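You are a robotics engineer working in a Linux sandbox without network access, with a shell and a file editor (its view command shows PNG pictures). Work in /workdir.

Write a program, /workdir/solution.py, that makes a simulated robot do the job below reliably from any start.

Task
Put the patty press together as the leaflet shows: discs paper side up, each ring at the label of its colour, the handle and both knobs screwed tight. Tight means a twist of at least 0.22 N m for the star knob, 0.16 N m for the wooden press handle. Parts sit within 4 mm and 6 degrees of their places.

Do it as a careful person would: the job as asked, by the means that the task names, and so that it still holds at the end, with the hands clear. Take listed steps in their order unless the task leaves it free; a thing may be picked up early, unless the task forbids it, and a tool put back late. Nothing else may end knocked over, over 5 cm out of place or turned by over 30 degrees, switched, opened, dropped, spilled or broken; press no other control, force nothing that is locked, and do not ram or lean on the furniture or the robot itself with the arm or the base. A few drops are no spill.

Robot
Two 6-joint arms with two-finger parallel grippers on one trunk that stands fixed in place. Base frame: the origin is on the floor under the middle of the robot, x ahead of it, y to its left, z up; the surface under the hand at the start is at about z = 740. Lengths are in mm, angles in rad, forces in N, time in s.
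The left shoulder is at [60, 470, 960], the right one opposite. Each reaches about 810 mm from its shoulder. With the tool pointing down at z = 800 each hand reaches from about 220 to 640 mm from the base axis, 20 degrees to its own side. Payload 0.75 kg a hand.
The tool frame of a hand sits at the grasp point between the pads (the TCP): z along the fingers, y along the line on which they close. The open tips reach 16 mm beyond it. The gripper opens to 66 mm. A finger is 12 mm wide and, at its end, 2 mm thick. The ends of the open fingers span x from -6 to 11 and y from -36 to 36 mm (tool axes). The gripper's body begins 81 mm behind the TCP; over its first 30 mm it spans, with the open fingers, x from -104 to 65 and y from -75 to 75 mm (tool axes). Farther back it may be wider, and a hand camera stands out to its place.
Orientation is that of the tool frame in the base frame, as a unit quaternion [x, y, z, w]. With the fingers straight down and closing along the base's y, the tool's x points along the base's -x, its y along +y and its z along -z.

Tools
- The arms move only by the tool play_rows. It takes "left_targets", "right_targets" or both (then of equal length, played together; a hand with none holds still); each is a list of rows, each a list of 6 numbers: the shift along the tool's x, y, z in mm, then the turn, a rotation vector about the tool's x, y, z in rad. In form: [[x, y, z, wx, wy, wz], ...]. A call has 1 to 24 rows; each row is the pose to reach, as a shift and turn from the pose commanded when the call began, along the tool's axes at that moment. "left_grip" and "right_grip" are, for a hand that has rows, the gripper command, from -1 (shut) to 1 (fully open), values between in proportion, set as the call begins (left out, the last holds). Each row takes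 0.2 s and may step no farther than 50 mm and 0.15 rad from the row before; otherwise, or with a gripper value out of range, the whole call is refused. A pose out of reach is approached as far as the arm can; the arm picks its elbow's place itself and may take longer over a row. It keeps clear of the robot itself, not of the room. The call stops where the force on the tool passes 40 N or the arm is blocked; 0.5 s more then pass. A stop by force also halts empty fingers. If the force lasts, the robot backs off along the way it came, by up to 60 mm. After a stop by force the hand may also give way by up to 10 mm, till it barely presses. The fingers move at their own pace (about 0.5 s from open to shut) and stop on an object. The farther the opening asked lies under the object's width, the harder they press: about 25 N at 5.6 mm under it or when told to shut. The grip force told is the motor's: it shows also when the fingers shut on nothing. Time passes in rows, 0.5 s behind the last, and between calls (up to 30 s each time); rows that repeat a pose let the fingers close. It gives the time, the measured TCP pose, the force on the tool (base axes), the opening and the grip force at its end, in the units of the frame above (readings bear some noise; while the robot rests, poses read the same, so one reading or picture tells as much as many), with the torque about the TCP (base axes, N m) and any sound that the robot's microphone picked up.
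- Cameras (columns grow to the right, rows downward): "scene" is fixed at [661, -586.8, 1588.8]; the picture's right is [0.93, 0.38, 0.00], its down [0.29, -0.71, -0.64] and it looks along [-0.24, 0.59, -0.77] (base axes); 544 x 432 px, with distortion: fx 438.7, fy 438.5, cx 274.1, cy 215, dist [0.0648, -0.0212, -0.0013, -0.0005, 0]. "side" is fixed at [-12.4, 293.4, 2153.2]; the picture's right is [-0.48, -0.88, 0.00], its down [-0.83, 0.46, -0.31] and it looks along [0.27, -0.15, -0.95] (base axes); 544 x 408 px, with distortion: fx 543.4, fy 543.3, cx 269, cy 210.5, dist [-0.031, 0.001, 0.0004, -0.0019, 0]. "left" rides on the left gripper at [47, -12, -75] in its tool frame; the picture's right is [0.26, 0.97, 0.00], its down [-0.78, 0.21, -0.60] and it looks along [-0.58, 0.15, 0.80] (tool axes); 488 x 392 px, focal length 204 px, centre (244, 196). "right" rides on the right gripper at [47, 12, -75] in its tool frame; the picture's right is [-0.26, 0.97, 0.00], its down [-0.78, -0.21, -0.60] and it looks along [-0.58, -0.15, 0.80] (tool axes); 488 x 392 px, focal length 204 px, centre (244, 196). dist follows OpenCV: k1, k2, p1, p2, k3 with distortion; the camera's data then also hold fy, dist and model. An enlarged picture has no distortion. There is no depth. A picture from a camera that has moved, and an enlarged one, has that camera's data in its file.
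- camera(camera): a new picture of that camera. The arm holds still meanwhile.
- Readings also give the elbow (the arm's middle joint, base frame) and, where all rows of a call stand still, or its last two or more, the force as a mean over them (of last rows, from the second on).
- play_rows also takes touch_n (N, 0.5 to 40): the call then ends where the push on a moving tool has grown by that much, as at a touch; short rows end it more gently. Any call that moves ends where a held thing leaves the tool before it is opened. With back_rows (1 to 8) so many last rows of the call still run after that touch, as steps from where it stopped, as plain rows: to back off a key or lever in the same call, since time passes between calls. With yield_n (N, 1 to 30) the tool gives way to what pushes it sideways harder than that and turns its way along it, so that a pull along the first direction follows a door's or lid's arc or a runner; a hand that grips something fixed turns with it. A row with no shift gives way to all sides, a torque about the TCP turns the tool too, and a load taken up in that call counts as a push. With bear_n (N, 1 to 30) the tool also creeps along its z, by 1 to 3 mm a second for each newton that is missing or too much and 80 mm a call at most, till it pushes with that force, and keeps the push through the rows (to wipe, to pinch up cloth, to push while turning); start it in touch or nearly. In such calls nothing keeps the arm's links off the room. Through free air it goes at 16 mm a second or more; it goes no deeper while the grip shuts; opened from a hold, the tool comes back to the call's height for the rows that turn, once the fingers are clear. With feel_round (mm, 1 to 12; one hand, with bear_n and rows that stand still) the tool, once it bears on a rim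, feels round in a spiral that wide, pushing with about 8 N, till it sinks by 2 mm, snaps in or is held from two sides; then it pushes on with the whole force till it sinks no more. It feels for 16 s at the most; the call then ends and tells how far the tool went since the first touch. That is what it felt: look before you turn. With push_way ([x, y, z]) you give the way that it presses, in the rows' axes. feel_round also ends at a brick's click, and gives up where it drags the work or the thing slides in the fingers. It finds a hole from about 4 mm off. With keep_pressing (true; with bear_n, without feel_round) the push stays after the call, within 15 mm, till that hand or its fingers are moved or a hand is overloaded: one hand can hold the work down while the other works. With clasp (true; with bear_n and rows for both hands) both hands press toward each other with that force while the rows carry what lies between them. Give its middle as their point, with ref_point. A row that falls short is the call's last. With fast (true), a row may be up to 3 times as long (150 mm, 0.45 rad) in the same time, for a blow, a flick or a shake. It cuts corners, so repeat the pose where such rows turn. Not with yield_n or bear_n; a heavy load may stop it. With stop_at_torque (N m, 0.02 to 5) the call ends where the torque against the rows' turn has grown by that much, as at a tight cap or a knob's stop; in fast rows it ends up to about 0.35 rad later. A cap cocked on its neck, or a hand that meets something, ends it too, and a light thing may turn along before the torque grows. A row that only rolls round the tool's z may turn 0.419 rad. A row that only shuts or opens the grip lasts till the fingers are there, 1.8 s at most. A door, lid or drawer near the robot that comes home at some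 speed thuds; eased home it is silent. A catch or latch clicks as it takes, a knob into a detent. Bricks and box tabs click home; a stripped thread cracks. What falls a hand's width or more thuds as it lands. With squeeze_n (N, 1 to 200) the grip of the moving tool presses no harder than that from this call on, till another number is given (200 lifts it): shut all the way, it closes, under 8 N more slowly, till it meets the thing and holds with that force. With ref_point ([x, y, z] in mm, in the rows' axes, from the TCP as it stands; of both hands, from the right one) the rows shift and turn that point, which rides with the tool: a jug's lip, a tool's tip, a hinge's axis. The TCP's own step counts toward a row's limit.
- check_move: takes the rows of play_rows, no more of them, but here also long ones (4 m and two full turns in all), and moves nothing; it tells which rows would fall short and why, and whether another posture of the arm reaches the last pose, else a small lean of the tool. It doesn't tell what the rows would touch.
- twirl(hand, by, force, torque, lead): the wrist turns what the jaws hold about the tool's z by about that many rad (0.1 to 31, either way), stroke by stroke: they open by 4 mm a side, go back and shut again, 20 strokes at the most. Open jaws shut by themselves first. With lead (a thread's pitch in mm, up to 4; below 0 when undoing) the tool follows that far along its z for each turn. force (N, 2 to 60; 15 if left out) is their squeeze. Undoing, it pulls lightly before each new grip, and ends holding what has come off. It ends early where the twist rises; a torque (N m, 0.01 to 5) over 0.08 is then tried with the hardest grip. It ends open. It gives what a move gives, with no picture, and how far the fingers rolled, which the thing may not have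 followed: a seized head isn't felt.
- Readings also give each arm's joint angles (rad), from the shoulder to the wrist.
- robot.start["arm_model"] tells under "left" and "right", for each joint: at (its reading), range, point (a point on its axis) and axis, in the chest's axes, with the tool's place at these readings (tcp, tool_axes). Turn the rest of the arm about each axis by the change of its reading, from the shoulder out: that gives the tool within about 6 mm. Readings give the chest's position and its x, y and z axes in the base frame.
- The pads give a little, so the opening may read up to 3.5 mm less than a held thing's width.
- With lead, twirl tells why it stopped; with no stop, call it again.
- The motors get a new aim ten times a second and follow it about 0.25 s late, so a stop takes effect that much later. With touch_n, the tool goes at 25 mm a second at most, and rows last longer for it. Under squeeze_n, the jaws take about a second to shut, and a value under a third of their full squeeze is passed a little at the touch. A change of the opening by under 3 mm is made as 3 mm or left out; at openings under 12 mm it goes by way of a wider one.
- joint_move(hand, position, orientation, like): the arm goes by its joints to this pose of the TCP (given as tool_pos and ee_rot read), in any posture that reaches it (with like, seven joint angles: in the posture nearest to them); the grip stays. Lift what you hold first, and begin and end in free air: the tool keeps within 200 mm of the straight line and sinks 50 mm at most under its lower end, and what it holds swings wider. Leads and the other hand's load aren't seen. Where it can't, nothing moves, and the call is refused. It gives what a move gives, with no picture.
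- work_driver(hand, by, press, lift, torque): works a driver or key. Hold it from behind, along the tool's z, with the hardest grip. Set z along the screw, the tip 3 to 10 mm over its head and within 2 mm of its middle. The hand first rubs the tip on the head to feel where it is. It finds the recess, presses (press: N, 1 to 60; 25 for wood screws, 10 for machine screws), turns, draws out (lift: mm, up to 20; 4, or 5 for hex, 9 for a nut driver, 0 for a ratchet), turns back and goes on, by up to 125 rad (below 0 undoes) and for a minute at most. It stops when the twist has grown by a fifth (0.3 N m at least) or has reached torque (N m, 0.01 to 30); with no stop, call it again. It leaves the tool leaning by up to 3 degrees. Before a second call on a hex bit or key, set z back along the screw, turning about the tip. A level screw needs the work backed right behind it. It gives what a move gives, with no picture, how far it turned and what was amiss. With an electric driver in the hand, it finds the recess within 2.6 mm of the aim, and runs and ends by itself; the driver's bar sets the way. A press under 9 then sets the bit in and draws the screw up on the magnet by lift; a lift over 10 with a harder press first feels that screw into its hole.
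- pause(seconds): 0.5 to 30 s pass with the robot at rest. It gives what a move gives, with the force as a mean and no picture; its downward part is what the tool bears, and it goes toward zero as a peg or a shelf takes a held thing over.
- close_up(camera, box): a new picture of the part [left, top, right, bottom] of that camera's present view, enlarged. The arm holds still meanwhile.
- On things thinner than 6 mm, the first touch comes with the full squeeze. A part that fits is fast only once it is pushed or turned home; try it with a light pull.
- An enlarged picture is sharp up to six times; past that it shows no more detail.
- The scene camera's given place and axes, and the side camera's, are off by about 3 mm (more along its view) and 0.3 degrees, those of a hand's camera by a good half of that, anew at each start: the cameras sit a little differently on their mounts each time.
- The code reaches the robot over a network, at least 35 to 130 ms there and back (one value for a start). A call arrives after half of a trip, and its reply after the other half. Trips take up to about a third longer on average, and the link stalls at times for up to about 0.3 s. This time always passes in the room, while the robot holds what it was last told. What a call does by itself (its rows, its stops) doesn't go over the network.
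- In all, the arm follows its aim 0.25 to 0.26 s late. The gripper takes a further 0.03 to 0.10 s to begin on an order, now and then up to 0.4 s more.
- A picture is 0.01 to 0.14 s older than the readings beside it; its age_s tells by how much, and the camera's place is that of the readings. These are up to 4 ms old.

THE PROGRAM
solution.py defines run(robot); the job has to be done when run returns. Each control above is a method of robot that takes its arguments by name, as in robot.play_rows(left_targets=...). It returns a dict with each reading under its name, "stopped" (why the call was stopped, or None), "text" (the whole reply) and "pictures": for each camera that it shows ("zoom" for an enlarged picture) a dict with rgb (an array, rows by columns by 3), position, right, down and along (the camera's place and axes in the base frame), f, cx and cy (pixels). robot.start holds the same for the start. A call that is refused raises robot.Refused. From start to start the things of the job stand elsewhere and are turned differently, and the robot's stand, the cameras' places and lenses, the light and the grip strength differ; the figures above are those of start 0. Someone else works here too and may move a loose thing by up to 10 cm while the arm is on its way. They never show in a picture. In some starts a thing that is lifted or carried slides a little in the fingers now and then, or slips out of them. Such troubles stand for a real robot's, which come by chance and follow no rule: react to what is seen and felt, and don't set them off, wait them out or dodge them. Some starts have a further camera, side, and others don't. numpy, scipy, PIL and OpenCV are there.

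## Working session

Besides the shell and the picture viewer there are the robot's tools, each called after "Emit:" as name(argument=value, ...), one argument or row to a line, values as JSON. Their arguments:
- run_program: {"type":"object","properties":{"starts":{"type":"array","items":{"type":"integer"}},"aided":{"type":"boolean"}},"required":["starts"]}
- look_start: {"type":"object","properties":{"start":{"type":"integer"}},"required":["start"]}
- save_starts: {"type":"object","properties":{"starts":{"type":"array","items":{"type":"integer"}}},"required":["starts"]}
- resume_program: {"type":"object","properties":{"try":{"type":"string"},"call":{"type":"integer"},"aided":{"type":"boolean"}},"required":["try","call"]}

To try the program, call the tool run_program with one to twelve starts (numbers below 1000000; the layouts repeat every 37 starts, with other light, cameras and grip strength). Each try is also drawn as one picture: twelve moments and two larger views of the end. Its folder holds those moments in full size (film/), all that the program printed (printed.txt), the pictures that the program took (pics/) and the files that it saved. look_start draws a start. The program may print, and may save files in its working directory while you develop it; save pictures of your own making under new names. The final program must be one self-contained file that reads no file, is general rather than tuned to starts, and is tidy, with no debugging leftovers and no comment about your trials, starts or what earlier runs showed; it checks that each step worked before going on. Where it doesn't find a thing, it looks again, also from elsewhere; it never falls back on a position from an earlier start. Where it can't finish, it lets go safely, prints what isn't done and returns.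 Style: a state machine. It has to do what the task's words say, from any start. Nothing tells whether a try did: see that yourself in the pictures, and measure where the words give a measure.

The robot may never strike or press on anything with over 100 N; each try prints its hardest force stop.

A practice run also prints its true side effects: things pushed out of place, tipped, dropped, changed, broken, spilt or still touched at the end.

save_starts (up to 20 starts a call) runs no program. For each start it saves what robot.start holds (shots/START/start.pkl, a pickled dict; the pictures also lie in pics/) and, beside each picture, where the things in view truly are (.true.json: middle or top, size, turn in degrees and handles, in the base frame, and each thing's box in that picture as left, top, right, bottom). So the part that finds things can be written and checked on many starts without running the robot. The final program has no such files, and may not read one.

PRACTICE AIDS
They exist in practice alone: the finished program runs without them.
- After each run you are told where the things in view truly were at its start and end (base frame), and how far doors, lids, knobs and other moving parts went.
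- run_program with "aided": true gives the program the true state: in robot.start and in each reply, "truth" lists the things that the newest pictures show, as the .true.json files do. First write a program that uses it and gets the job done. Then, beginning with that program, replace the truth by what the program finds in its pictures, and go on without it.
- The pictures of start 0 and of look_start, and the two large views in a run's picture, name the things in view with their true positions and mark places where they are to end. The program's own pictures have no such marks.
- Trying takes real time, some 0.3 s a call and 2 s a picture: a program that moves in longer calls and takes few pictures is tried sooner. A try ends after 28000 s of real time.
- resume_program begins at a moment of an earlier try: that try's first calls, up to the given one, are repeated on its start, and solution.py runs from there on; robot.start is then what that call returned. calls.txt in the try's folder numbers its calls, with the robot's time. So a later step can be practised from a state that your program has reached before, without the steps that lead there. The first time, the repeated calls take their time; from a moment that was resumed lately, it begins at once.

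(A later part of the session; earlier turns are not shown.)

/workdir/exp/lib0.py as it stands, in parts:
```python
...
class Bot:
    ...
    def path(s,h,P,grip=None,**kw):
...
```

View /workdir/tmp/m.png

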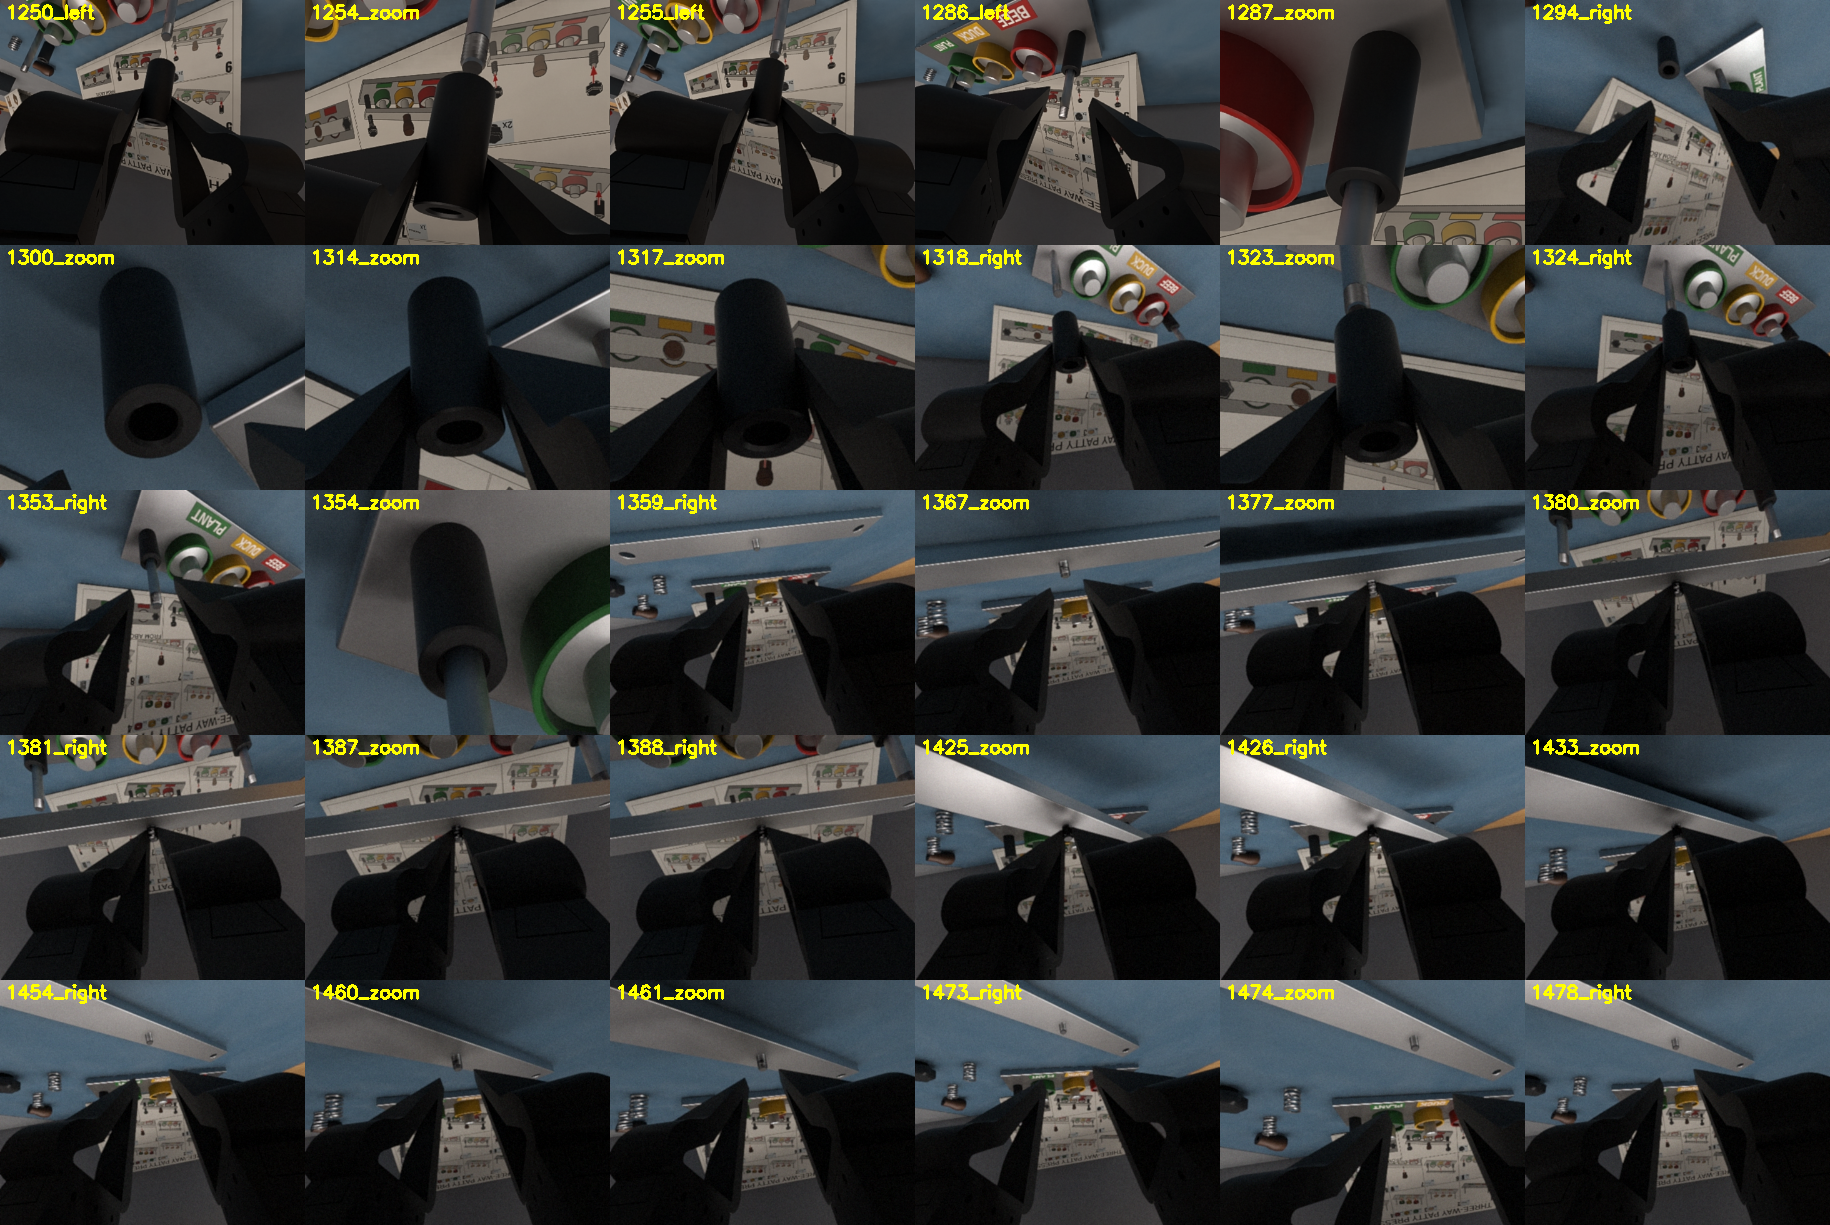

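```bash
cd /workdir && sed -n 1380,1428p runs/043_start289/calls.txt | awk '{printf "%s %.1f %s | ", $1, $2-p, $4; p=$2}'; echo; cat runs/043_start289/pics/1388_right.json | tr -d ' \n' | cut -c1-600; echo; sed -n 28,70p src/i_plan.py; grep -n "def route" -A48 src/i_plan.py; cat src/e_kin.py
```

```text
1380 1623.5 joint_move | 1381 0.9 joint_move | 1382 0.9 joint_move | 1383 0.9 joint_move | 1384 0.9 joint_move | 1385 0.9 joint_move | 1386 1.0 joint_move | 1387 1.9 play_rows | 1388 1.5 play_rows | 1389 0.8 joint_move | 1390 0.2 camera | 1391 2.8 joint_move | 1392 0.9 joint_move | 1393 0.9 joint_move | 1394 0.9 joint_move | 1395 1.0 joint_move | 1396 0.1 close_up | 1397 0.2 close_up | 1398 1.1 joint_move | 1399 1.8 play_rows | 1400 0.9 joint_move | 1401 0.9 joint_move | 1402 0.9 joint_move | 1403 0.9 joint_move | 1404 0.9 joint_move | 1405 0.9 joint_move | 1406 0.8 joint_move | 1407 1.0 joint_move | 1408 0.9 joint_move | 1409 0.1 camera | 1410 2.4 close_up | 1411 2.0 play_rows | 1412 1.7 play_rows | 1413 0.8 joint_move | 1414 0.1 camera | 1415 2.8 joint_move | 1416 0.9 joint_move | 1417 1.0 joint_move | 1418 0.8 joint_move | 1419 0.9 joint_move | 1420 0.9 joint_move | 1421 0.2 close_up | 1422 0.9 joint_move | 1423 0.9 joint_move | 1424 0.9 joint_move | 1425 0.8 joint_move | 1426 1.7 play_rows | 1427 0.8 joint_move | 1428 0.9 joint_move | 
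{"position":[509.3,-45.8,910.0],"right":[0.0636,0.9919,0.1101],"down":[0.1259,-0.1174,0.9851],"along":[0.99,-0.0488,-0.1324],"f":204.1,"cx":244.0,"cy":196.0,"age_s":0.038}

@functools.cache
def fingers(kind):
    return finger_skin(opening(kind))


@dataclass
class Way:
    """A pose of a hand on a part."""
    hand: Hand
    kind: Kind                  # the part as the jaws meet it
    lean: float
    tool: np.ndarray
    cost: float
    grip: np.ndarray            # the tool's pose in the part's axes

    def follow(self, T):
        """Moves the tool's pose along with a part that is found at T."""
        spin = heading((inv(T) @ self.tool @ inv(self.grip))[:, 0])
        period = {BAR: math.pi, KNOB: math.pi / 3}.get(self.kind)
        self.tool = T @ upright((0, 0, 0), round(spin / period) * period if period else spin) @ self.grip


def cost_of(hand, kind, tool, room, lift, margin=4):
    """How awkward a pose of the tool is, and that pose raised by lift; infinite if it won't do."""
    if tool[2, 2] > -0.49:
        return math.inf
    postures = [hand.angles_for(T) for T in (tool, shifted(tool, lift * UP))]
    slack = min(map(hand.link.slack, postures))
    if slack < 0:
        return math.inf
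    body, tips = room.clearance(apply(tool, GRIPPER_BODY)), room.clearance(apply(tool, fingers(kind)), 0)
    if body < margin or tips < 2:
        return math.inf
    lean, (_, _, _, twist, _, roll) = math.acos(-tool[2, 2]), np.abs(postures[0])
    return (10 * max(0, 0.3 - slack) + 60 * max(0, 0.12 - slack) + 8 / body + 5 / tips - 0.6
            + 1.6 * lean ** 2 + 0.3 * twist + 0.1 * roll ** 2)


def spins_for(kind, T, free):
    """Turns about a part's axis from which it may be held; free, where the part's own turn is still open."""
    if T[2, 2] < 0.7:
        down = heading(-T[2, :3])
        return np.array([down, down + math.pi])
331:def route(hand, target, room, points):
332-    """Postures that take the hand to target with points (tool axes) well over all that stands between.
333-
334-    Where the direct way is tight, the hand draws in toward its shoulder: halfway, or else at either end.
335-    """
336-    start, best, widest = hand.T, None, 2
337-    for draw_in, share in ((0, 0), (120, 0.5), (120, 0), (120, 1)):
338-        for height in np.arange(min(start[2, 3], target[2, 3]), 1100, 20):
339-            stops = [shifted(T, max(0, height - T[2, 3]) * UP) for T in (start, target)]
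340-            if draw_in:
341-                middle = hand.pose_at(np.dot((1 - share, share), [hand.angles_for(T) for T in stops]))
342-                stops.insert(1, shifted(middle, draw_in * level(heading(hand.link.shoulder - middle[:3, 3]))))
343-            if min(hand.link.slack(hand.angles_for(T)) for T in stops) < -0.02:
344-                continue
345-            margin = 22
346-            for q in (q for pair in zip(stops, stops[1:]) for q in hand.arc(*pair, 14.0)):
347-                cloud = apply(hand.pose_at(q), points)
348-                margin = min(margin, room.clearance(cloud) if cloud[:, 2].min() > TABLE + 50 else 0)
349-                if margin <= widest:
350-                    break
351-            if margin > widest:
352-                best, widest = stops, margin
353-            if widest >= 14:
354-                break
355-        if widest >= 14 or (draw_in and best is not None):
356-            break
357-    if best is None:
358-        raise Trouble("there is no clear way for the " + hand.side + " hand")
359-    return (hand.line(start, best[0]) + [q for pair in zip(best, best[1:]) for q in hand.arc(*pair)]
360-            + hand.line(best[-1], target))

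# ---------------------------------------------------------------------------
# Arm kinematics
# ---------------------------------------------------------------------------

class Linkage:
    """A six-joint arm with a spherical wrist. Joint angles are those of a right arm."""

    def __init__(self, start, side):
        model = start["arm_model"][side]
        used = [0, 1, 3, 4, 5, 6]
        points = np.array(model["point"], float) + start["chest position"]
        self.signs = np.array([-1, 1, 1, -1, 1, -1] if side == "left" else [1] * 6)
        self.limits = np.sort(np.array(model["range"])[used] * self.signs[:, None], axis=1)
        self.shoulder, upper = points[1], points[3] - points[1]
        self.upper, self.fore = norm(upper), norm(points[5] - points[3])
        self.hand = norm(np.array(model["tcp"]) + start["chest position"] - points[5])
        self.crook = math.atan2(norm(upper[:2]), upper[2]) - model["at"][1]
        self.used = used

    def angles(self, reading):
        return np.array(reading)[self.used] * self.signs

    def forward(self, q):
        waist = rot(q[0] * UP)
        elbow = self.shoulder + self.upper * waist @ rot((q[1] + self.crook) * EY) @ UP
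        R = waist @ rot((q[1] + q[2]) * EY)
        wrist = elbow + self.fore * R[:, 2]
        R = R @ rot(q[3] * UP) @ rot(q[4] * EY) @ rot(q[5] * UP)
        return pose(wrist + self.hand * R[:, 2], R)

    def wrist(self, T):
        return T[:3, 3] - self.hand * T[:3, 2]

    def slopes(self, q):
        """Shift and turn of the tool per turn of each joint."""
        here = self.forward(q)
        return np.stack([change(here, self.forward(q + step)) for step in 1e-5 * np.eye(6)], 1) / 1e-5

    def inverse(self, T):
        """Joint angles with the elbow up and the wrist bent down; out of reach, the arm is nearly straight."""
        reach = self.wrist(T) - self.shoulder
        span = norm(reach)
        cosine = min(math.cos(0.22), (span ** 2 - self.upper ** 2 - self.fore ** 2) / (2 * self.upper * self.fore))
        bend = math.acos(cosine)
        lift = (math.atan2(norm(reach[:2]), reach[2]) - self.crook
                - math.atan2(self.fore * math.sin(bend), self.upper + self.fore * cosine))
        waist, elbow = heading(reach), bend + self.crook
        W = (rot(waist * UP) @ rot((lift + elbow) * EY)).T @ T[:3, :3]
        return np.array([waist, lift, elbow, math.atan2(W[1, 2], W[0, 2]),
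                         math.acos(np.clip(W[2, 2], -1, 1)), math.atan2(W[2, 1], -W[2, 0])])

    def slack(self, q):
        """How far (rad) a posture is from the joints' ends and from postures that are hard to steer."""
        ends = min((q - self.limits[:, 0]).min(), (self.limits[:, 1] - q).min())
        return min(3 * (ends - 0.008), (q[2] - self.crook - 0.28) * 0.55, (q[4] - 0.1) * 0.75, 1.9 - abs(q[3]))
```

```bash
cd /workdir && sed -n 1312,1372p runs/043_start289/calls.txt | awk '{printf "%s %.1f %s | ", $1, $2-p, $4; p=$2}'; echo; python3 - <<'E'
import glob,os,re,json
for r in sorted(glob.glob('runs/043_*')):
    C=[int(a) for a,c in re.findall(r'(\d+) [\d.]+ s (\w+)',open(r+'/calls.txt').read()) if c in('camera','close_up')]
    P=sorted(int(os.path.basename(f).split('_')[0]) for f in glob.glob(r+'/pics/*.png') if not os.path.basename(f).startswith('000'))
    off=[p-c for p,c in zip(P,C)]
    print(r,len(C),len(P),[(c,b-a) for c,a,b in zip(C[1:],off,off[1:]) if b!=a][:30])
E
grep -n "STOP\|TROUBLE" runs/03[2-9]_start*/notes.txt | grep -v "torque" | cut -c1-210 | head -50
```

```text
1312 1557.6 joint_move | 1313 0.9 joint_move | 1314 0.1 close_up | 1315 3.5 play_rows | 1316 0.9 joint_move | 1317 0.1 close_up | 1318 0.7 camera | 1319 2.0 play_rows | 1320 0.9 joint_move | 1321 0.9 joint_move | 1322 0.9 joint_move | 1323 0.9 joint_move | 1324 0.1 close_up | 1325 0.7 camera | 1326 1.1 joint_move | 1327 0.8 joint_move | 1328 0.9 joint_move | 1329 0.9 joint_move | 1330 0.8 joint_move | 1331 0.9 joint_move | 1332 0.8 joint_move | 1333 0.9 joint_move | 1334 0.9 joint_move | 1335 0.8 joint_move | 1336 0.9 joint_move | 1337 0.9 joint_move | 1338 0.8 joint_move | 1339 0.9 joint_move | 1340 0.8 joint_move | 1341 0.9 joint_move | 1342 0.9 joint_move | 1343 0.9 joint_move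 | 1344 0.8 joint_move | 1345 0.9 joint_move | 1346 0.9 joint_move | 1347 0.8 joint_move | 1348 0.9 joint_move | 1349 0.9 joint_move | 1350 0.9 joint_move | 1351 0.9 joint_move | 1352 0.9 joint_move | 1353 1.4 play_rows | 1354 0.9 joint_move | 1355 0.9 joint_move | 1356 1.6 play_rows | 1357 0.8 joint_move | 1358 0.9 joint_move | 1359 2.9 play_rows | 1360 0.9 joint_move | 1361 0.1 close_up | 1362 0.7 camera | 1363 2.8 joint_move | 1364 1.0 joint_move | 1365 0.9 joint_move | 1366 0.8 joint_move | 1367 1.0 joint_move | 1368 0.8 joint_move | 1369 0.2 close_up | 1370 1.5 joint_move | 1371 0.8 joint_move | 1372 0.9 joint_move | 
runs/043_start265 394 394 [(17, 1), (25, 1), (32, 2), (37, 1), (45, 1), (52, 2), (60, 1), (65, 1), (72, 1), (76, 1), (83, 2), (92, 1), (96, 1), (101, 1), (110, 2), (116, 1), (128, 1), (131, 1), (163, 4), (180, 1), (192, 1), (213, 1), (221, 1), (227, 1), (241, 1), (275, 2), (281, 1), (303, 1), (329, 1), (344, 1)]
runs/043_start266 295 295 [(17, 1), (25, 1), (32, 2), (37, 1), (45, 1), (52, 2), (59, 1), (61, 1), (68, 1), (74, 1), (81, 2), (91, 1), (96, 1), (102, 1), (111, 2), (117, 1), (128, 1), (138, 1), (155, 1), (161, 1), (167, 1), (177, 1), (182, 1), (209, 1), (216, 1), (225, 1), (239, 1), (264, 1), (270, 1), (288, 1)]
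runs/043_start269 353 353 [(17, 1), (25, 1), (32, 2), (37, 1), (45, 1), (52, 2), (57, 1), (64, 1), (73, 1), (77, 1), (84, 2), (92, 1), (98, 1), (102, 1), (110, 2), (117, 1), (127, 1), (138, 1), (158, 2), (167, 1), (175, 1), (184, 1), (189, 1), (216, 1), (222, 1), (238, 1), (247, 1), (254, 1), (274, 1), (286, 1)]
runs/043_start276 358 358 [(17, 1), (25, 1), (32, 2), (37, 1), (45, 1), (52, 2), (60, 1), (65, 2), (72, 1), (79, 2), (89, 1), (93, 1), (100, 1), (109, 2), (116, 1), (126, 1), (131, 1), (158, 2), (165, 2), (183, 1), (188, 1), (217, 2), (232, 1), (246, 1), (276, 1), (283, 1), (300, 1), (311, 1), (336, 1), (357, 1)]
runs/043_start277 408 408 [(17, 1), (25, 1), (32, 2), (37, 1), (45, 1), (52, 2), (63, 1), (65, 1), (74, 1), (81, 2), (90, 1), (95, 1), (100, 1), (109, 2), (116, 1), (127, 1), (131, 1), (139, 1), (158, 2), (165, 1), (174, 1), (192, 1), (200, 1), (212, 1), (243, 1), (249, 1), (268, 1), (278, 1), (301, 2), (324, 1)]
runs/043_start279 364 364 [(17, 1), (25, 1), (32, 2), (37, 1), (45, 1), (52, 2), (62, 1), (64, 1), (73, 1), (81, 2), (90, 1), (95, 1), (97, 1), (109, 3), (125, 1), (128, 1), (155, 2), (164, 2), (182, 1), (186, 1), (215, 2), (229, 1), (244, 1), (276, 2), (282, 1), (303, 1), (328, 1), (346, 1), (378, 2), (408, 1)]
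runs/043_start282 421 421 [(17, 1), (25, 1), (32, 2), (37, 1), (45, 1), (52, 2), (63, 1), (65, 1), (73, 1), (77, 1), (85, 2), (95, 1), (99, 1), (103, 1), (109, 1), (119, 2), (124, 1), (134, 1), (139, 1), (148, 1), (168, 1), (174, 1), (190, 1), (201, 1), (226, 2), (233, 1), (248, 1), (275, 1), (305, 1), (313, 1)]
runs/043_start283 314 314 [(17, 1), (25, 1), (32, 2), (37, 1), (45, 1), (52, 2), (56, 1), (63, 1), (70, 1), (76, 1), (83, 2), (90, 1), (96, 1), (101, 1), (109, 2), (133, 2), (136, 1), (166, 3), (175, 1), (192, 1), (195, 1), (224, 1), (233, 1), (241, 1), (255, 1), (283, 1), (289, 1), (306, 1), (342, 2), (358, 1)]
runs/043_start285 304 304 [(17, 1), (25, 1), (32, 2), (37, 1), (45, 1), (52, 2), (62, 1), (69, 1), (71, 1), (75, 1), (82, 2), (92, 1), (96, 1), (100, 1), (109, 2), (125, 1), (130, 2), (157, 2), (162, 1), (179, 1), (183, 1), (212, 1), (219, 1), (228, 1), (238, 1), (250, 1), (273, 1), (280, 1), (299, 1), (332, 1)]
runs/043_start286 406 406 [(17, 1), (25, 1), (32, 2), (37, 1), (45, 1), (52, 2), (61, 1), (67, 1), (69, 1), (74, 1), (81, 2), (89, 1), (94, 1), (99, 1), (105, 1), (108, 1), (117, 2), (123, 1), (129, 1), (139, 1), (143, 1), (149, 1), (157, 1), (160, 1), (171, 1), (185, 1), (213, 1), (219, 1), (236, 1), (272, 2)]
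runs/043_start287 390 390 [(17, 1), (21, 1), (32, 2), (37, 1), (45, 1), (52, 2), (63, 1), (65, 1), (72, 1), (83, 2), (92, 1), (97, 1), (102, 1), (112, 2), (119, 1), (129, 1), (133, 1), (161, 2), (168, 1), (176, 1), (185, 1), (189, 1), (219, 1), (226, 1), (233, 1), (247, 1), (279, 2), (296, 1), (326, 1), (335, 1)]
runs/043_start289 465 465 [(17, 1), (25, 1), (32, 2), (37, 1), (45, 1), (52, 2), (58, 1), (65, 1), (75, 1), (82, 2), (90, 1), (95, 1), (99, 1), (105, 1), (108, 1), (115, 1), (119, 1), (122, 1), (129, 1), (135, 1), (141, 1), (147, 1), (154, 1), (157, 1), (164, 1), (181, 1), (186, 1), (217, 1), (222, 1), (241, 1)]
runs/032_start20/notes.txt:113:   TROUBLE the spot for the disc isn't free
runs/032_start20/notes.txt:896:   TROUBLE the knob isn't seen where it should be
runs/032_start21/notes.txt:64:   TROUBLE the base isn't where it was
runs/032_start21/notes.txt:484:   TROUBLE the fingers don't get down beside the follower
runs/032_start21/notes.txt:497:   TROUBLE the fingers don't get down beside the follower
runs/032_start22/notes.txt:319:   STOP 718 stopped in row 4 (right hand): the held thing left the tool; the commanded pose is now the measured one
runs/032_start22/notes.txt:320:   TROUBLE stopped in row 4 (right hand): the held thing left the tool; the commanded pose is now the measured one
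runs/032_start24/notes.txt:140:   TROUBLE the disc isn't seen where it should be
runs/032_start26/notes.txt:75:   TROUBLE the disc isn't seen where it should be
runs/032_start26/notes.txt:478:   TROUBLE the bar doesn't go in
runs/032_start28/notes.txt:465:   TROUBLE the hand is held up
runs/032_start29/notes.txt:537:   TROUBLE the bar has slid too far in the fingers
runs/032_start29/notes.txt:540:   TROUBLE there is no clear way for the right hand
runs/032_start29/notes.txt:543:   TROUBLE there is no clear way for the right hand
runs/032_start29/notes.txt:546:   TROUBLE there is no clear way for the right hand
runs/032_start29/notes.txt:549:   TROUBLE there is no clear way for the right hand
runs/032_start29/notes.txt:552:   TROUBLE there is no clear way for the right hand
runs/032_start29/notes.txt:555:   TROUBLE there is no clear way for the right hand
runs/032_start29/notes.txt:558:   TROUBLE there is no clear way for the right hand
runs/032_start29/notes.txt:561:   TROUBLE there is no clear way for the right hand
runs/032_start29/notes.txt:564:   TROUBLE there is no clear way for the right hand
runs/032_start29/notes.txt:567:   TROUBLE there is no clear way for the right hand
runs/032_start30/notes.txt:406:   TROUBLE the fingers don't get down beside the follower
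runs/032_start30/notes.txt:1135:   TROUBLE the hand is held up
runs/032_start30/notes.txt:1168:   TROUBLE the knob isn't on its thread
runs/032_start30/notes.txt:1196:   TROUBLE the hand is held up
runs/032_start30/notes.txt:1221:   TROUBLE the hand is held up
runs/032_start30/notes.txt:1248:   STOP 2657 stopped in row 18 (left hand): the held thing left the tool; the commanded pose is now the measured one
runs/032_start30/notes.txt:1249:   TROUBLE stopped in row 18 (left hand): the held thing left the tool; the commanded pose is now the measured one
runs/032_start30/notes.txt:1275:   TROUBLE the hand is held up
runs/033_start26/notes.txt:719:   TROUBLE the knob isn't seen where it should be
runs/033_start29/notes.txt:250:   TROUBLE the green ring isn't seen where it should be
runs/033_start29/notes.txt:376:   TROUBLE there is no clear way for the left hand
runs/033_start30/notes.txt:435:   TROUBLE the fingers don't get down beside the sleeve
runs/033_start49/notes.txt:137:   TROUBLE the red ring isn't seen where it should be
runs/033_start52/notes.txt:152:   TROUBLE the spot for the disc isn't free
runs/033_start52/notes.txt:421:   STOP 955 stopped in row 4 (right hand): the held thing left the tool; the commanded pose is now the measured one
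runs/033_start52/notes.txt:422:   TROUBLE stopped in row 4 (right hand): the held thing left the tool; the commanded pose is now the measured one
runs/033_start53/notes.txt:44:   TROUBLE the disc isn't seen where it should be
runs/035_start149/notes.txt:133:   TROUBLE the red ring isn't seen where it should be
runs/035_start152/notes.txt:75:   TROUBLE the disc isn't seen where it should be
runs/035_start153/notes.txt:424:   TROUBLE the spot for the handle isn't free
runs/039_start191/notes.txt:926:   TROUBLE the knob doesn't go down on its thread
runs/039_start197/notes.txt:76:   TROUBLE the disc isn't seen where it should be
runs/039_start200/notes.txt:288:   TROUBLE the green ring isn't seen where it should be
runs/039_start203/notes.txt:682:   TROUBLE the fingers don't get down beside the spring
runs/039_start206/notes.txt:134:   TROUBLE the disc isn't seen where it should be
runs/039_start206/notes.txt:962:   TROUBLE the knob doesn't go down on its thread
runs/039_start210/notes.txt:888:   TROUBLE the knob doesn't go down on its thread
```

```bash
cd /workdir && sed -n 445,500p runs/032_start28/notes.txt | cut -c1-190; cat exp/mv.py; grep -A14 "insert bar" runs/03[359]_start*/notes.txt | grep "lower" | sed 's/.*runs.//; s/.notes.txt-//' | cut -c1-130
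```

```text
[1010] grasp bar t=1165 cpu=107 real=1214
      come_down_to 7 calls [-0.3  1.  -0.6  0.2 -0.   0.2]
   fit163 locate bar sup 0.95 n 219 [ 0.4 -0.2  0.3 -0.1 -0.2  0.1]
      at [430.8  12.9 740. ] [ -32.3 -140.3  -14. ] 
      lower 5 calls [ 0.1  0.   0.7 -0.6 -0.   0.2] [ -32.3 -140.5    5.4] 1.1 0.7 0.4 0.7 0.1 
   fit164 see_held bar sup 0.98 n 197 [-0.1  0.1  0.7 -0.1 -0.3  0. ]
      held [13.2 -0.  27.8] w 6.8 
[1029] carry bar t=1183 cpu=107 real=1229
   fit165 see_held bar sup 0.98 n 196 [ 0.1  0.1 -0.3 -0.1  0.4  0.2]
      held [13.3  0.  27.5] w 6.8 
   fit166 track_base base sup 1.00 n 75 [-0.1  0.4  0.1  0.  -0.   0. ]
      base  | held 
[1033] insert bar t=1187 cpu=107 real=1234
      come_down_to 4 calls [ 0.2  1.2  4.1  0.4 -0.6  0.4]
   fit167 see_held bar sup 0.98 n 196 [ 0.   0.  -0.  -0.   0.1  0. ]
      held [13.4  0.  27.5] w 6.8 
   fit168 track_base base sup 0.83 n 114 [ 0.8  0.4  0.8  0.1 -0.1  0. ]
      base  | held 
      lower 4 calls [ 0.4 -0.8  1.7  0.  -0.1 -0.2] [-0.8 -0.5 93.3] 1.5 0.6 0.9 0.9 
      lower 5 calls [ -1.6  -1.4 -41.6  -0.3   0.8   0.4] [-1.4  1.6 87.6]  
   TROUBLE the hand is held up
[1053] recover bar t=1204 cpu=108 real=1268
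[1057] carry bar t=1208 cpu=108 real=1278
[1059] set_down bar t=1212 cpu=108 real=1282
   fit169 see_held bar sup 1.00 n 202 [-0.9  0.2  0.5 -1.1 -3.6 -0.8]
      held [12.4  0.2 28. ] w 6.8 
   fit170 track_base base sup 0.93 n 14 [-0.2 -0.7 -0.4 -0.1  0.  -0. ]
      come_down_to 6 calls [-0.4  1.4  3.6  0.1 -0.1  0.4]
   fit171 see_held bar sup 0.97 n 199 [-0.4 -0.1  1.   0.3 -1.2 -0.4]
      held [12.  0. 29.] w 6.8 
      lower 5 calls [-0.3 -0.7 -0.5 -0.2  0.1 -0.2] [ -33.  -140.1  -14.5] 2.2 1.7 1.5 0.7 
[1084] choose bar t=1235 cpu=110 real=1304
   plan bar right 42 1.4 1.2 [431.3  13.8 752. ] None
[1084] approach bar t=1235 cpu=110 real=1304
   fit172 track_base base sup 0.93 n 255 [-0.7 -0.4 -0.8 -0.1  0.   0. ]
[1088] grasp bar t=1239 cpu=112 real=1310
      come_down_to 5 calls [-1.8  0.  -1.1 -0.   0.1  0.2]
   fit173 locate bar sup 0.96 n 269 [ 0.9 -0.1 -0.1 -0.2 -0.2  0.2]
      at [430.3  13.8 740. ] [ -33.3 -140.6  -14. ] 
      lower 5 calls [-0.1 -0.5 -0.6 -0.2  0.2  0.3] [ -33.8 -140.5    6.9] 0.7 0.9 1.6 0.2 0.5 
   fit174 see_held bar sup 0.98 n 212 [-0.6  0.1  0.6  0.1 -0.2  0.2]
      held [16.5 -0.  27. ] w 6.8 
[1105] carry bar t=1256 cpu=113 real=1324
   fit175 see_held bar sup 0.98 n 212 [ 0.1  0.  -0.4  0.1  0.1  0.1]
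      held [16.6 -0.  26.6] w 6.8 
   fit176 track_base base sup 0.98 n 57 [ 0.3  0.4  0.4  0.1 -0.1  0. ]
      base  | held 
[1109] insert bar t=1260 cpu=113 real=1329
      come_down_to 3 calls [-0.   1.9  4.2  0.6 -0.5  0.3]
   fit177 see_held bar sup 0.98 n 207 [-0.1 -0.2 -0.7  0.7 -1.  -0.5]
      held [16.6 -0.3 25.9] w 6.8 
   fit178 track_base base sup 1.00 n 116 [ 0.3  0.3  0.3  0.1 -0.1 -0.1]
      base  | held 
      lower 7 calls [-0.1 -0.3 -0.4 -0.1  0.1 -0.1] [-0.3  0.1 95.4] 2.2 1.3 0.4 0.4 0.3 
      lower 10 calls [-1.4 -0.5 -1.3 -0.6  0.3  0.3] [-0.6  1.4 47.3]  
[1141] verify bar t=1288 cpu=113 real=1375
from lg import *
run,a,b=sys.argv[1],int(sys.argv[2]),int(sys.argv[3])
L=Log(run).d; links={k:Linkage(L['start'],k) for k in('left','right')}
np.set_printoptions(precision=1,suppress=True,linewidth=220)
for m in L['moves']:
    if a<=m['n']<=b:
        l=links[m['side']]; c=m['commands'][-1]
        print(m['n'],m['by'][:7].ljust(7),m['by2'][:9].ljust(9),'q',np.round(m['q'],3).tolist(),'lag',(c-m['q'])*1000,'T',l.forward(m['q'])[:3,3],'F',m['F'],'w',m['width'],'sl %.2f'%l.slack(m['q']))
033_start26      lower 12 calls [-0.4 -1.2  0.1 -0.2 -0.  -0.3] [-1.2  0.3 83.9] 0.5 0.1 0.3 0.6 0.6 0.9 0.4 0.1 0.0 0.6 0.6 1.2 
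033_start26      lower 6 calls [-1.5  0.4 -0.6  0.   0.3 -0.2] [ 0.3  1.5 46.6]  
033_start30      lower 11 calls [ 0.2 -0.8  0.6 -0.3 -0.3 -0.2] [-0.7 -0.3 83.4] 1.3 0.6 0.2 0.6 0.7 0.6 1.4 0.8 0.5 0.7 0.8 
033_start30      lower 4 calls [-0.4  0.3  0.1  0.  -0.1 -0.1] [ 0.2  0.5 45.9]  
033_start31      lower 11 calls [ 1.1  0.2  2.6  0.1  0.1 -0.1] [-0.  -1.1 81.4] 0.5 0.4 0.2 0.4 0.0 0.6 0.6 0.5 0.4 0.5 1.1 
033_start31      lower 4 calls [ 0.3 -0.1 -0.  -0.2  0.1 -0. ] [-0.1 -0.3 46. ]  
033_start49      lower 13 calls [ 0.1  0.8 -0.5  0.4 -0.6  0.3] [ 0.8 -0.1 84.5] 0.4 0.4 0.7 0.7 0.7 0.6 0.5 0.9 0.9 0.9 0.3 0.8 0
033_start49      lower 9 calls [-2.2 -0.7 -0.4 -0.   0.1  0.4] [-0.8  2.2 46.4]  
033_start52      lower 12 calls [ 0.3 -0.4  0.3  0.1 -0.4 -0.1] [-0.4 -0.2 83.7] 1.3 1.1 0.7 1.1 0.4 0.5 0.9 0.7 1.0 0.8 0.5 0.5 
033_start52      lower 9 calls [-1.2 -0.8  0.2 -0.4  0.2  0.1] [-0.5  1.4 45.8]  
033_start53      lower 12 calls [-0.8  0.1 -0.1  0.2  0.3  0.2] [-0.2 -0.7 84.1] 0.7 1.2 0.7 0.8 0.4 0.8 0.6 0.7 0.5 0.6 0.7 0.8 
033_start53      lower 5 calls [-0.4 -0.7 -0.6  0.   0.3  0.1] [ 0.6 -0.5 46.6]  
033_start57      lower 12 calls [ 0.5 -0.2  0.7  0.7  0.2  0. ] [-0.2 -0.5 83.3] 1.2 1.0 0.4 1.4 0.7 0.8 0.5 0.4 0.1 0.2 0.6 0.5 
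033_start57      lower 9 calls [-0.7 -0.4 -1.2  0.2  0.4 -0.2] [-0.4  0.7 47.2]  
033_start58      lower 10 calls [ 1.   1.   1.2 -0.  -0.5  0. ] [ 0.9 -1.1 82.8] 2.2 0.9 1.4 0.9 1.3 1.0 0.5 0.5 0.8 1.4 
033_start58      lower 4 calls [-0.6 -0.1 -0.2 -0.1 -0.1  0.1] [-0.   0.6 46.2]  
033_start61      lower 11 calls [-0.1  0.2  0.5 -0.1 -0.7 -0.1] [ 0.2  0.1 83.5] 1.3 0.5 0.5 0.0 0.3 0.5 0.2 0.9 1.0 0.2 0.2 
033_start61      lower 9 calls [-1.5 -0.8 -0.7 -0.5 -0.3 -0. ] [-0.8  1.5 46.7]  
033_start64      lower 13 calls [-0.2 -0.  -0.3 -0.   0.1  0. ] [-0.   0.2 84.3] 0.7 0.8 0.5 1.6 1.0 0.7 0.5 0.6 0.2 
033_start64      lower 9 calls [-1.4 -0.8 -1.  -0.3  0.3  0.2] [-0.9  1.4 47. ]  
033_start65      lower 13 calls [-0.2  0.2 -0.3 -0.3  0.1 -0. ] [ 0.2  0.2 84.3] 1.3 1.0 0.6 0.7 0.3 0.3 0.5 0.5 0.5 0.4 0.6 0.8 0
033_start65      lower 4 calls [-1.   0.5 -0.3 -0.4  0.1  0.2] [ 0.5  1.  46.3]  
035_start110      lower 12 calls [ 0.4  0.4  1.   0.3 -0.2  0. ] [ 0.3 -0.5 83. ] 0.8 0.4 0.2 0.2 0.4 0.6 0.2 0.2 0.0 0.5 0.2 0.5 
035_start110      lower 9 calls [-0.8 -0.9 -1.1 -0.2  0.1  0. ] [-0.7  1.  47.1]  
035_start148      lower 12 calls [-0.  -0.3  0.6  0.1  0.1 -0. ] [-0.3  0.  83.4] 1.5 1.1 0.8 0.6 0.3 0.6 1.1 1.0 0.7 0.2 0.1 0.3 
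035_start148      lower 5 calls [-0.2 -1.2 -0.5 -0.2  0.2 -0.4] [-1.2  0.3 46.5]  
035_start149      lower 11 calls [-0.4 -0.4 -0.4  0.2 -0.2  0.1] [-0.4  0.4 84.4] 1.8 1.6 1.1 0.2 0.3 0.3 0.2 0.8 0.5 0.1 0.5 
035_start149      lower 7 calls [-0.7 -0.7 -0.6  0.1 -0.2  0.4] [-0.6  0.7 46.6]  
035_start150      lower 15 calls [ 0.7  0.4  1.5  0.8 -0.4 -0. ] [ 0.5 -0.7 82.5] 1.2 0.6 1.1 1.2 1.4 1.5 0.7 0.8 0.2 0.5 0.9 0.1 
035_start150      lower 9 calls [-0.5 -0.6 -0.9  0.  -0.3  0.9] [-0.6  0.4 46.9]  
035_start152      lower 12 calls [-0.9  0.5  0.6 -0.2  0.4  0.1] [ 0.5  0.8 83.4] 1.1 0.5 1.0 0.4 1.3 1.1 0.9 1.4 0.8 0.7 0.2 1.0 
035_start152      lower 4 calls [-0.8  0.4 -0.4 -0.2  0.3  0.4] [ 0.4  0.8 46.4]  
035_start153      lower 10 calls [ 1.1 -0.9 -0.2 -0.4 -0.5 -0. ] [-0.9 -1.  84.2] 0.3 0.3 0.3 1.1 1.6 0.8 0.9 1.0 1.7 1.4 
035_start153      lower 8 calls [-1.2  0.8 -0.5  0.3  0.2 -0.2] [ 0.8  1.2 46.5]  
035_start156      lower 12 calls [-0.3 -0.2 -0.5 -0.1 -0.3  0.1] [ 0.2 -0.3 84.5] 1.1 0.6 0.7 0.5 0.4 0.2 0.3 0.2 0.5 0.7 0.6 0.3 
035_start156      lower 4 calls [ 0.6 -0.4 -0.4 -0.1 -0.4  0.1] [ 0.3  0.7 46.4]  
035_start158      lower 12 calls [ 0.7 -0.3  1.3  0.3 -0.7  0.2] [-0.3 -0.7 82.7] 0.9 0.6 0.2 0.8 1.4 1.1 0.8 0.8 
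035_start158      lower 4 calls [-0.2 -1.1 -0.6  0.1 -0.5  0.1] [-1.1  0.2 46.6]  
035_start161      lower 12 calls [ 0.7 -0.6 -0.1 -0.1 -0.4 -0.1] [ 0.6  0.7 84.1] 1.0 0.4 0.6 0.7 0.4 0.6 0.6 0.6 0.4 0.7 0.6 0.9 
035_start161      lower 4 calls [ 0.2 -0.6 -0.4 -0.1 -0.4 -0.3] [ 0.6  0.2 46.4]  
035_start36      lower 11 calls [ 0.1  1.   0.1  0.5 -0.4 -0.2] [ 1.  -0.3 83.9] 1.5 0.8 0.1 0.5 0.6 0.6 1.0 0.6 0.5 0.6 1.0 
035_start36      lower 7 calls [-1.2 -0.4 -0.6  0.  -0.5  0.1] [-0.2  1.2 46.6]  
035_start73      lower 12 calls [ 0.5  0.   0.8  0.1  0.1 -0.1] [-0.1 -0.4 83.2] 1.2 1.0 1.0 0.6 0.7 0.4 0.5 0.6 0.6 0.9 0.4 0.5 
035_start73      lower 9 calls [-0.9 -1.1 -0.8 -0.2  0.1 -0.2] [-0.9  1.1 46.8]  
039_start191      lower 11 calls [ 0.5  0.1  2.3  0.5 -0.2 -0.2] [ 0.  -0.5 81.7] 1.0 0.9 0.5 0.3 0.2 0.5 0.4 0.5 0.3 1.0 0.5 
039_start191      lower 7 calls [-1.  -0.3 -1.3  0.2  0.2  0.1] [-0.2  1.  47.3]  
039_start197      lower 12 calls [-0.2 -0.3  0.4 -0.1 -0.2  0.1] [-0.3  0.2 83.6] 1.1 0.9 1.0 0.4 0.6 0.2 0.7 0.1 0.4 0.2 0.4 0.3 
039_start197      lower 6 calls [-1.2 -1.1 -0.6 -0.1  0.1 -0.1] [-1.2  1.1 46.6]  
039_start199      lower 11 calls [-0.4 -0.8 -0.2  0.4 -0.5 -0.4] [-0.8  0.4 84.2] 1.4 0.8 0.8 0.4 0.5 0.3 0.2 0.3 0.5 0.6 0.9 
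039_start199      lower 4 calls [-0.4 -0.8 -0.2 -0.  -0.6 -0.2] [-0.8  0.4 46.2]  
039_start200      lower 12 calls [ 0.2 -0.6  0.2 -0.1 -0.4 -0. ] [-0.7 -0.  83.8] 1.1 0.0 0.4 0.2 0.3 0.3 0.3 0.5 0.2 0.5 0.7 0.7 
039_start200      lower 7 calls [-0.7  0.  -1.  -0.1 -0.2  0.3] [ 0.2  0.7 47. ]  
039_start201      lower 12 calls [-0.4 -0.6  0.6  0.1  0.3 -0.2] [ 0.5 -0.5 83.4] 0.6 0.5 0.4 0.5 0.5 0.3 0.3 0.5 0.3 0.9 1.1 0.7 
039_start201      lower 7 calls [-0.8 -1.2 -0.6 -0.   0.3  0.1] [ 1.1 -1.  46.6]  
039_start203      lower 9 calls [ 1.   0.7 -0.1  0.5 -0.7  0. ] [ 0.7 -1.  84.1] 1.1 0.2 0.6 0.3 0.8 0.8 0.2 0.7 1.2 
039_start203      lower 7 calls [-1.3 -0.8 -0.6  0.2 -0.2  0.1] [-0.8  1.4 46.6]  
039_start204      lower 12 calls [-0.7 -0.1  0.3 -0.2  0.1  0.1] [-0.2  0.7 83.7] 2.0 0.2 1.0 0.3 0.3 0.7 0.8 1.0 0.8 0.8 0.8 0.7 
039_start204      lower 7 calls [-0.8 -0.7 -1.2 -0.1 -0.1  0.2] [-0.8  0.7 47.2]  
039_start205      lower 15 calls [-0.7 -0.3 -5.2  0.1  0.1 -0.1] [-0.3  0.8 89.2] 0.6 0.4 1.3 0.6 0.8 0.7 0.7 0.2 0.5 0.6 0.7 0.8 
039_start206      lower 11 calls [ 0.8 -0.7  0.6 -0.3 -0.1 -0.3] [-0.8 -0.7 83.4] 1.7 0.3 1.0 0.6 0.4 1.1 1.2 0.8 0.5 0.6 1.1 
039_start206      lower 6 calls [-1.  -0.8 -0.5 -0.2  0.3 -0.3] [-0.7  1.1 46.5]  
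039_start208      lower 11 calls [-0.1 -0.1  0.6 -0.1 -0.5  0. ] [-0.1  0.1 83.4] 0.4 0.8 0.2 0.5 0.5 0.2 0.4 0.7 0.2 0.3 0.2 
039_start208      lower 5 calls [-0.8 -0.5 -0.1 -0.2 -0.2 -0.1] [-0.4  0.8 46.1]  
039_start209      lower 12 calls [ 0.1  0.4  1.4 -0.3 -0.8 -0.1] [ 0.4 -0.1 82.6] 0.8 0.9 0.7 0.3 0.9 0.5 0.2 0.4 0.8 0.4 0.5 0.4 
039_start209      lower 7 calls [-1.2 -0.6 -0.8 -0.7 -0.4 -0.2] [-0.7  1.2 46.8]  
039_start210      lower 13 calls [-0.5  0.2  0.7 -0.2 -0.2  0.4] [ 0.2  0.5 83.3] 1.1 0.7 0.4 0.6 0.5 0.3 0.3 0.4 0.7 0.6 0.5 0.9 
039_start210      lower 7 calls [-0.1 -1.  -1.2  0.4  0.2 -0.5] [-1.   0.  47.2]  
```

```bash
cd /workdir && cmp solution.py tmp/solution_043.py && cmp solution.py runs/043_start282/solution.py && echo "same clean file"
```

```text
same clean file
```

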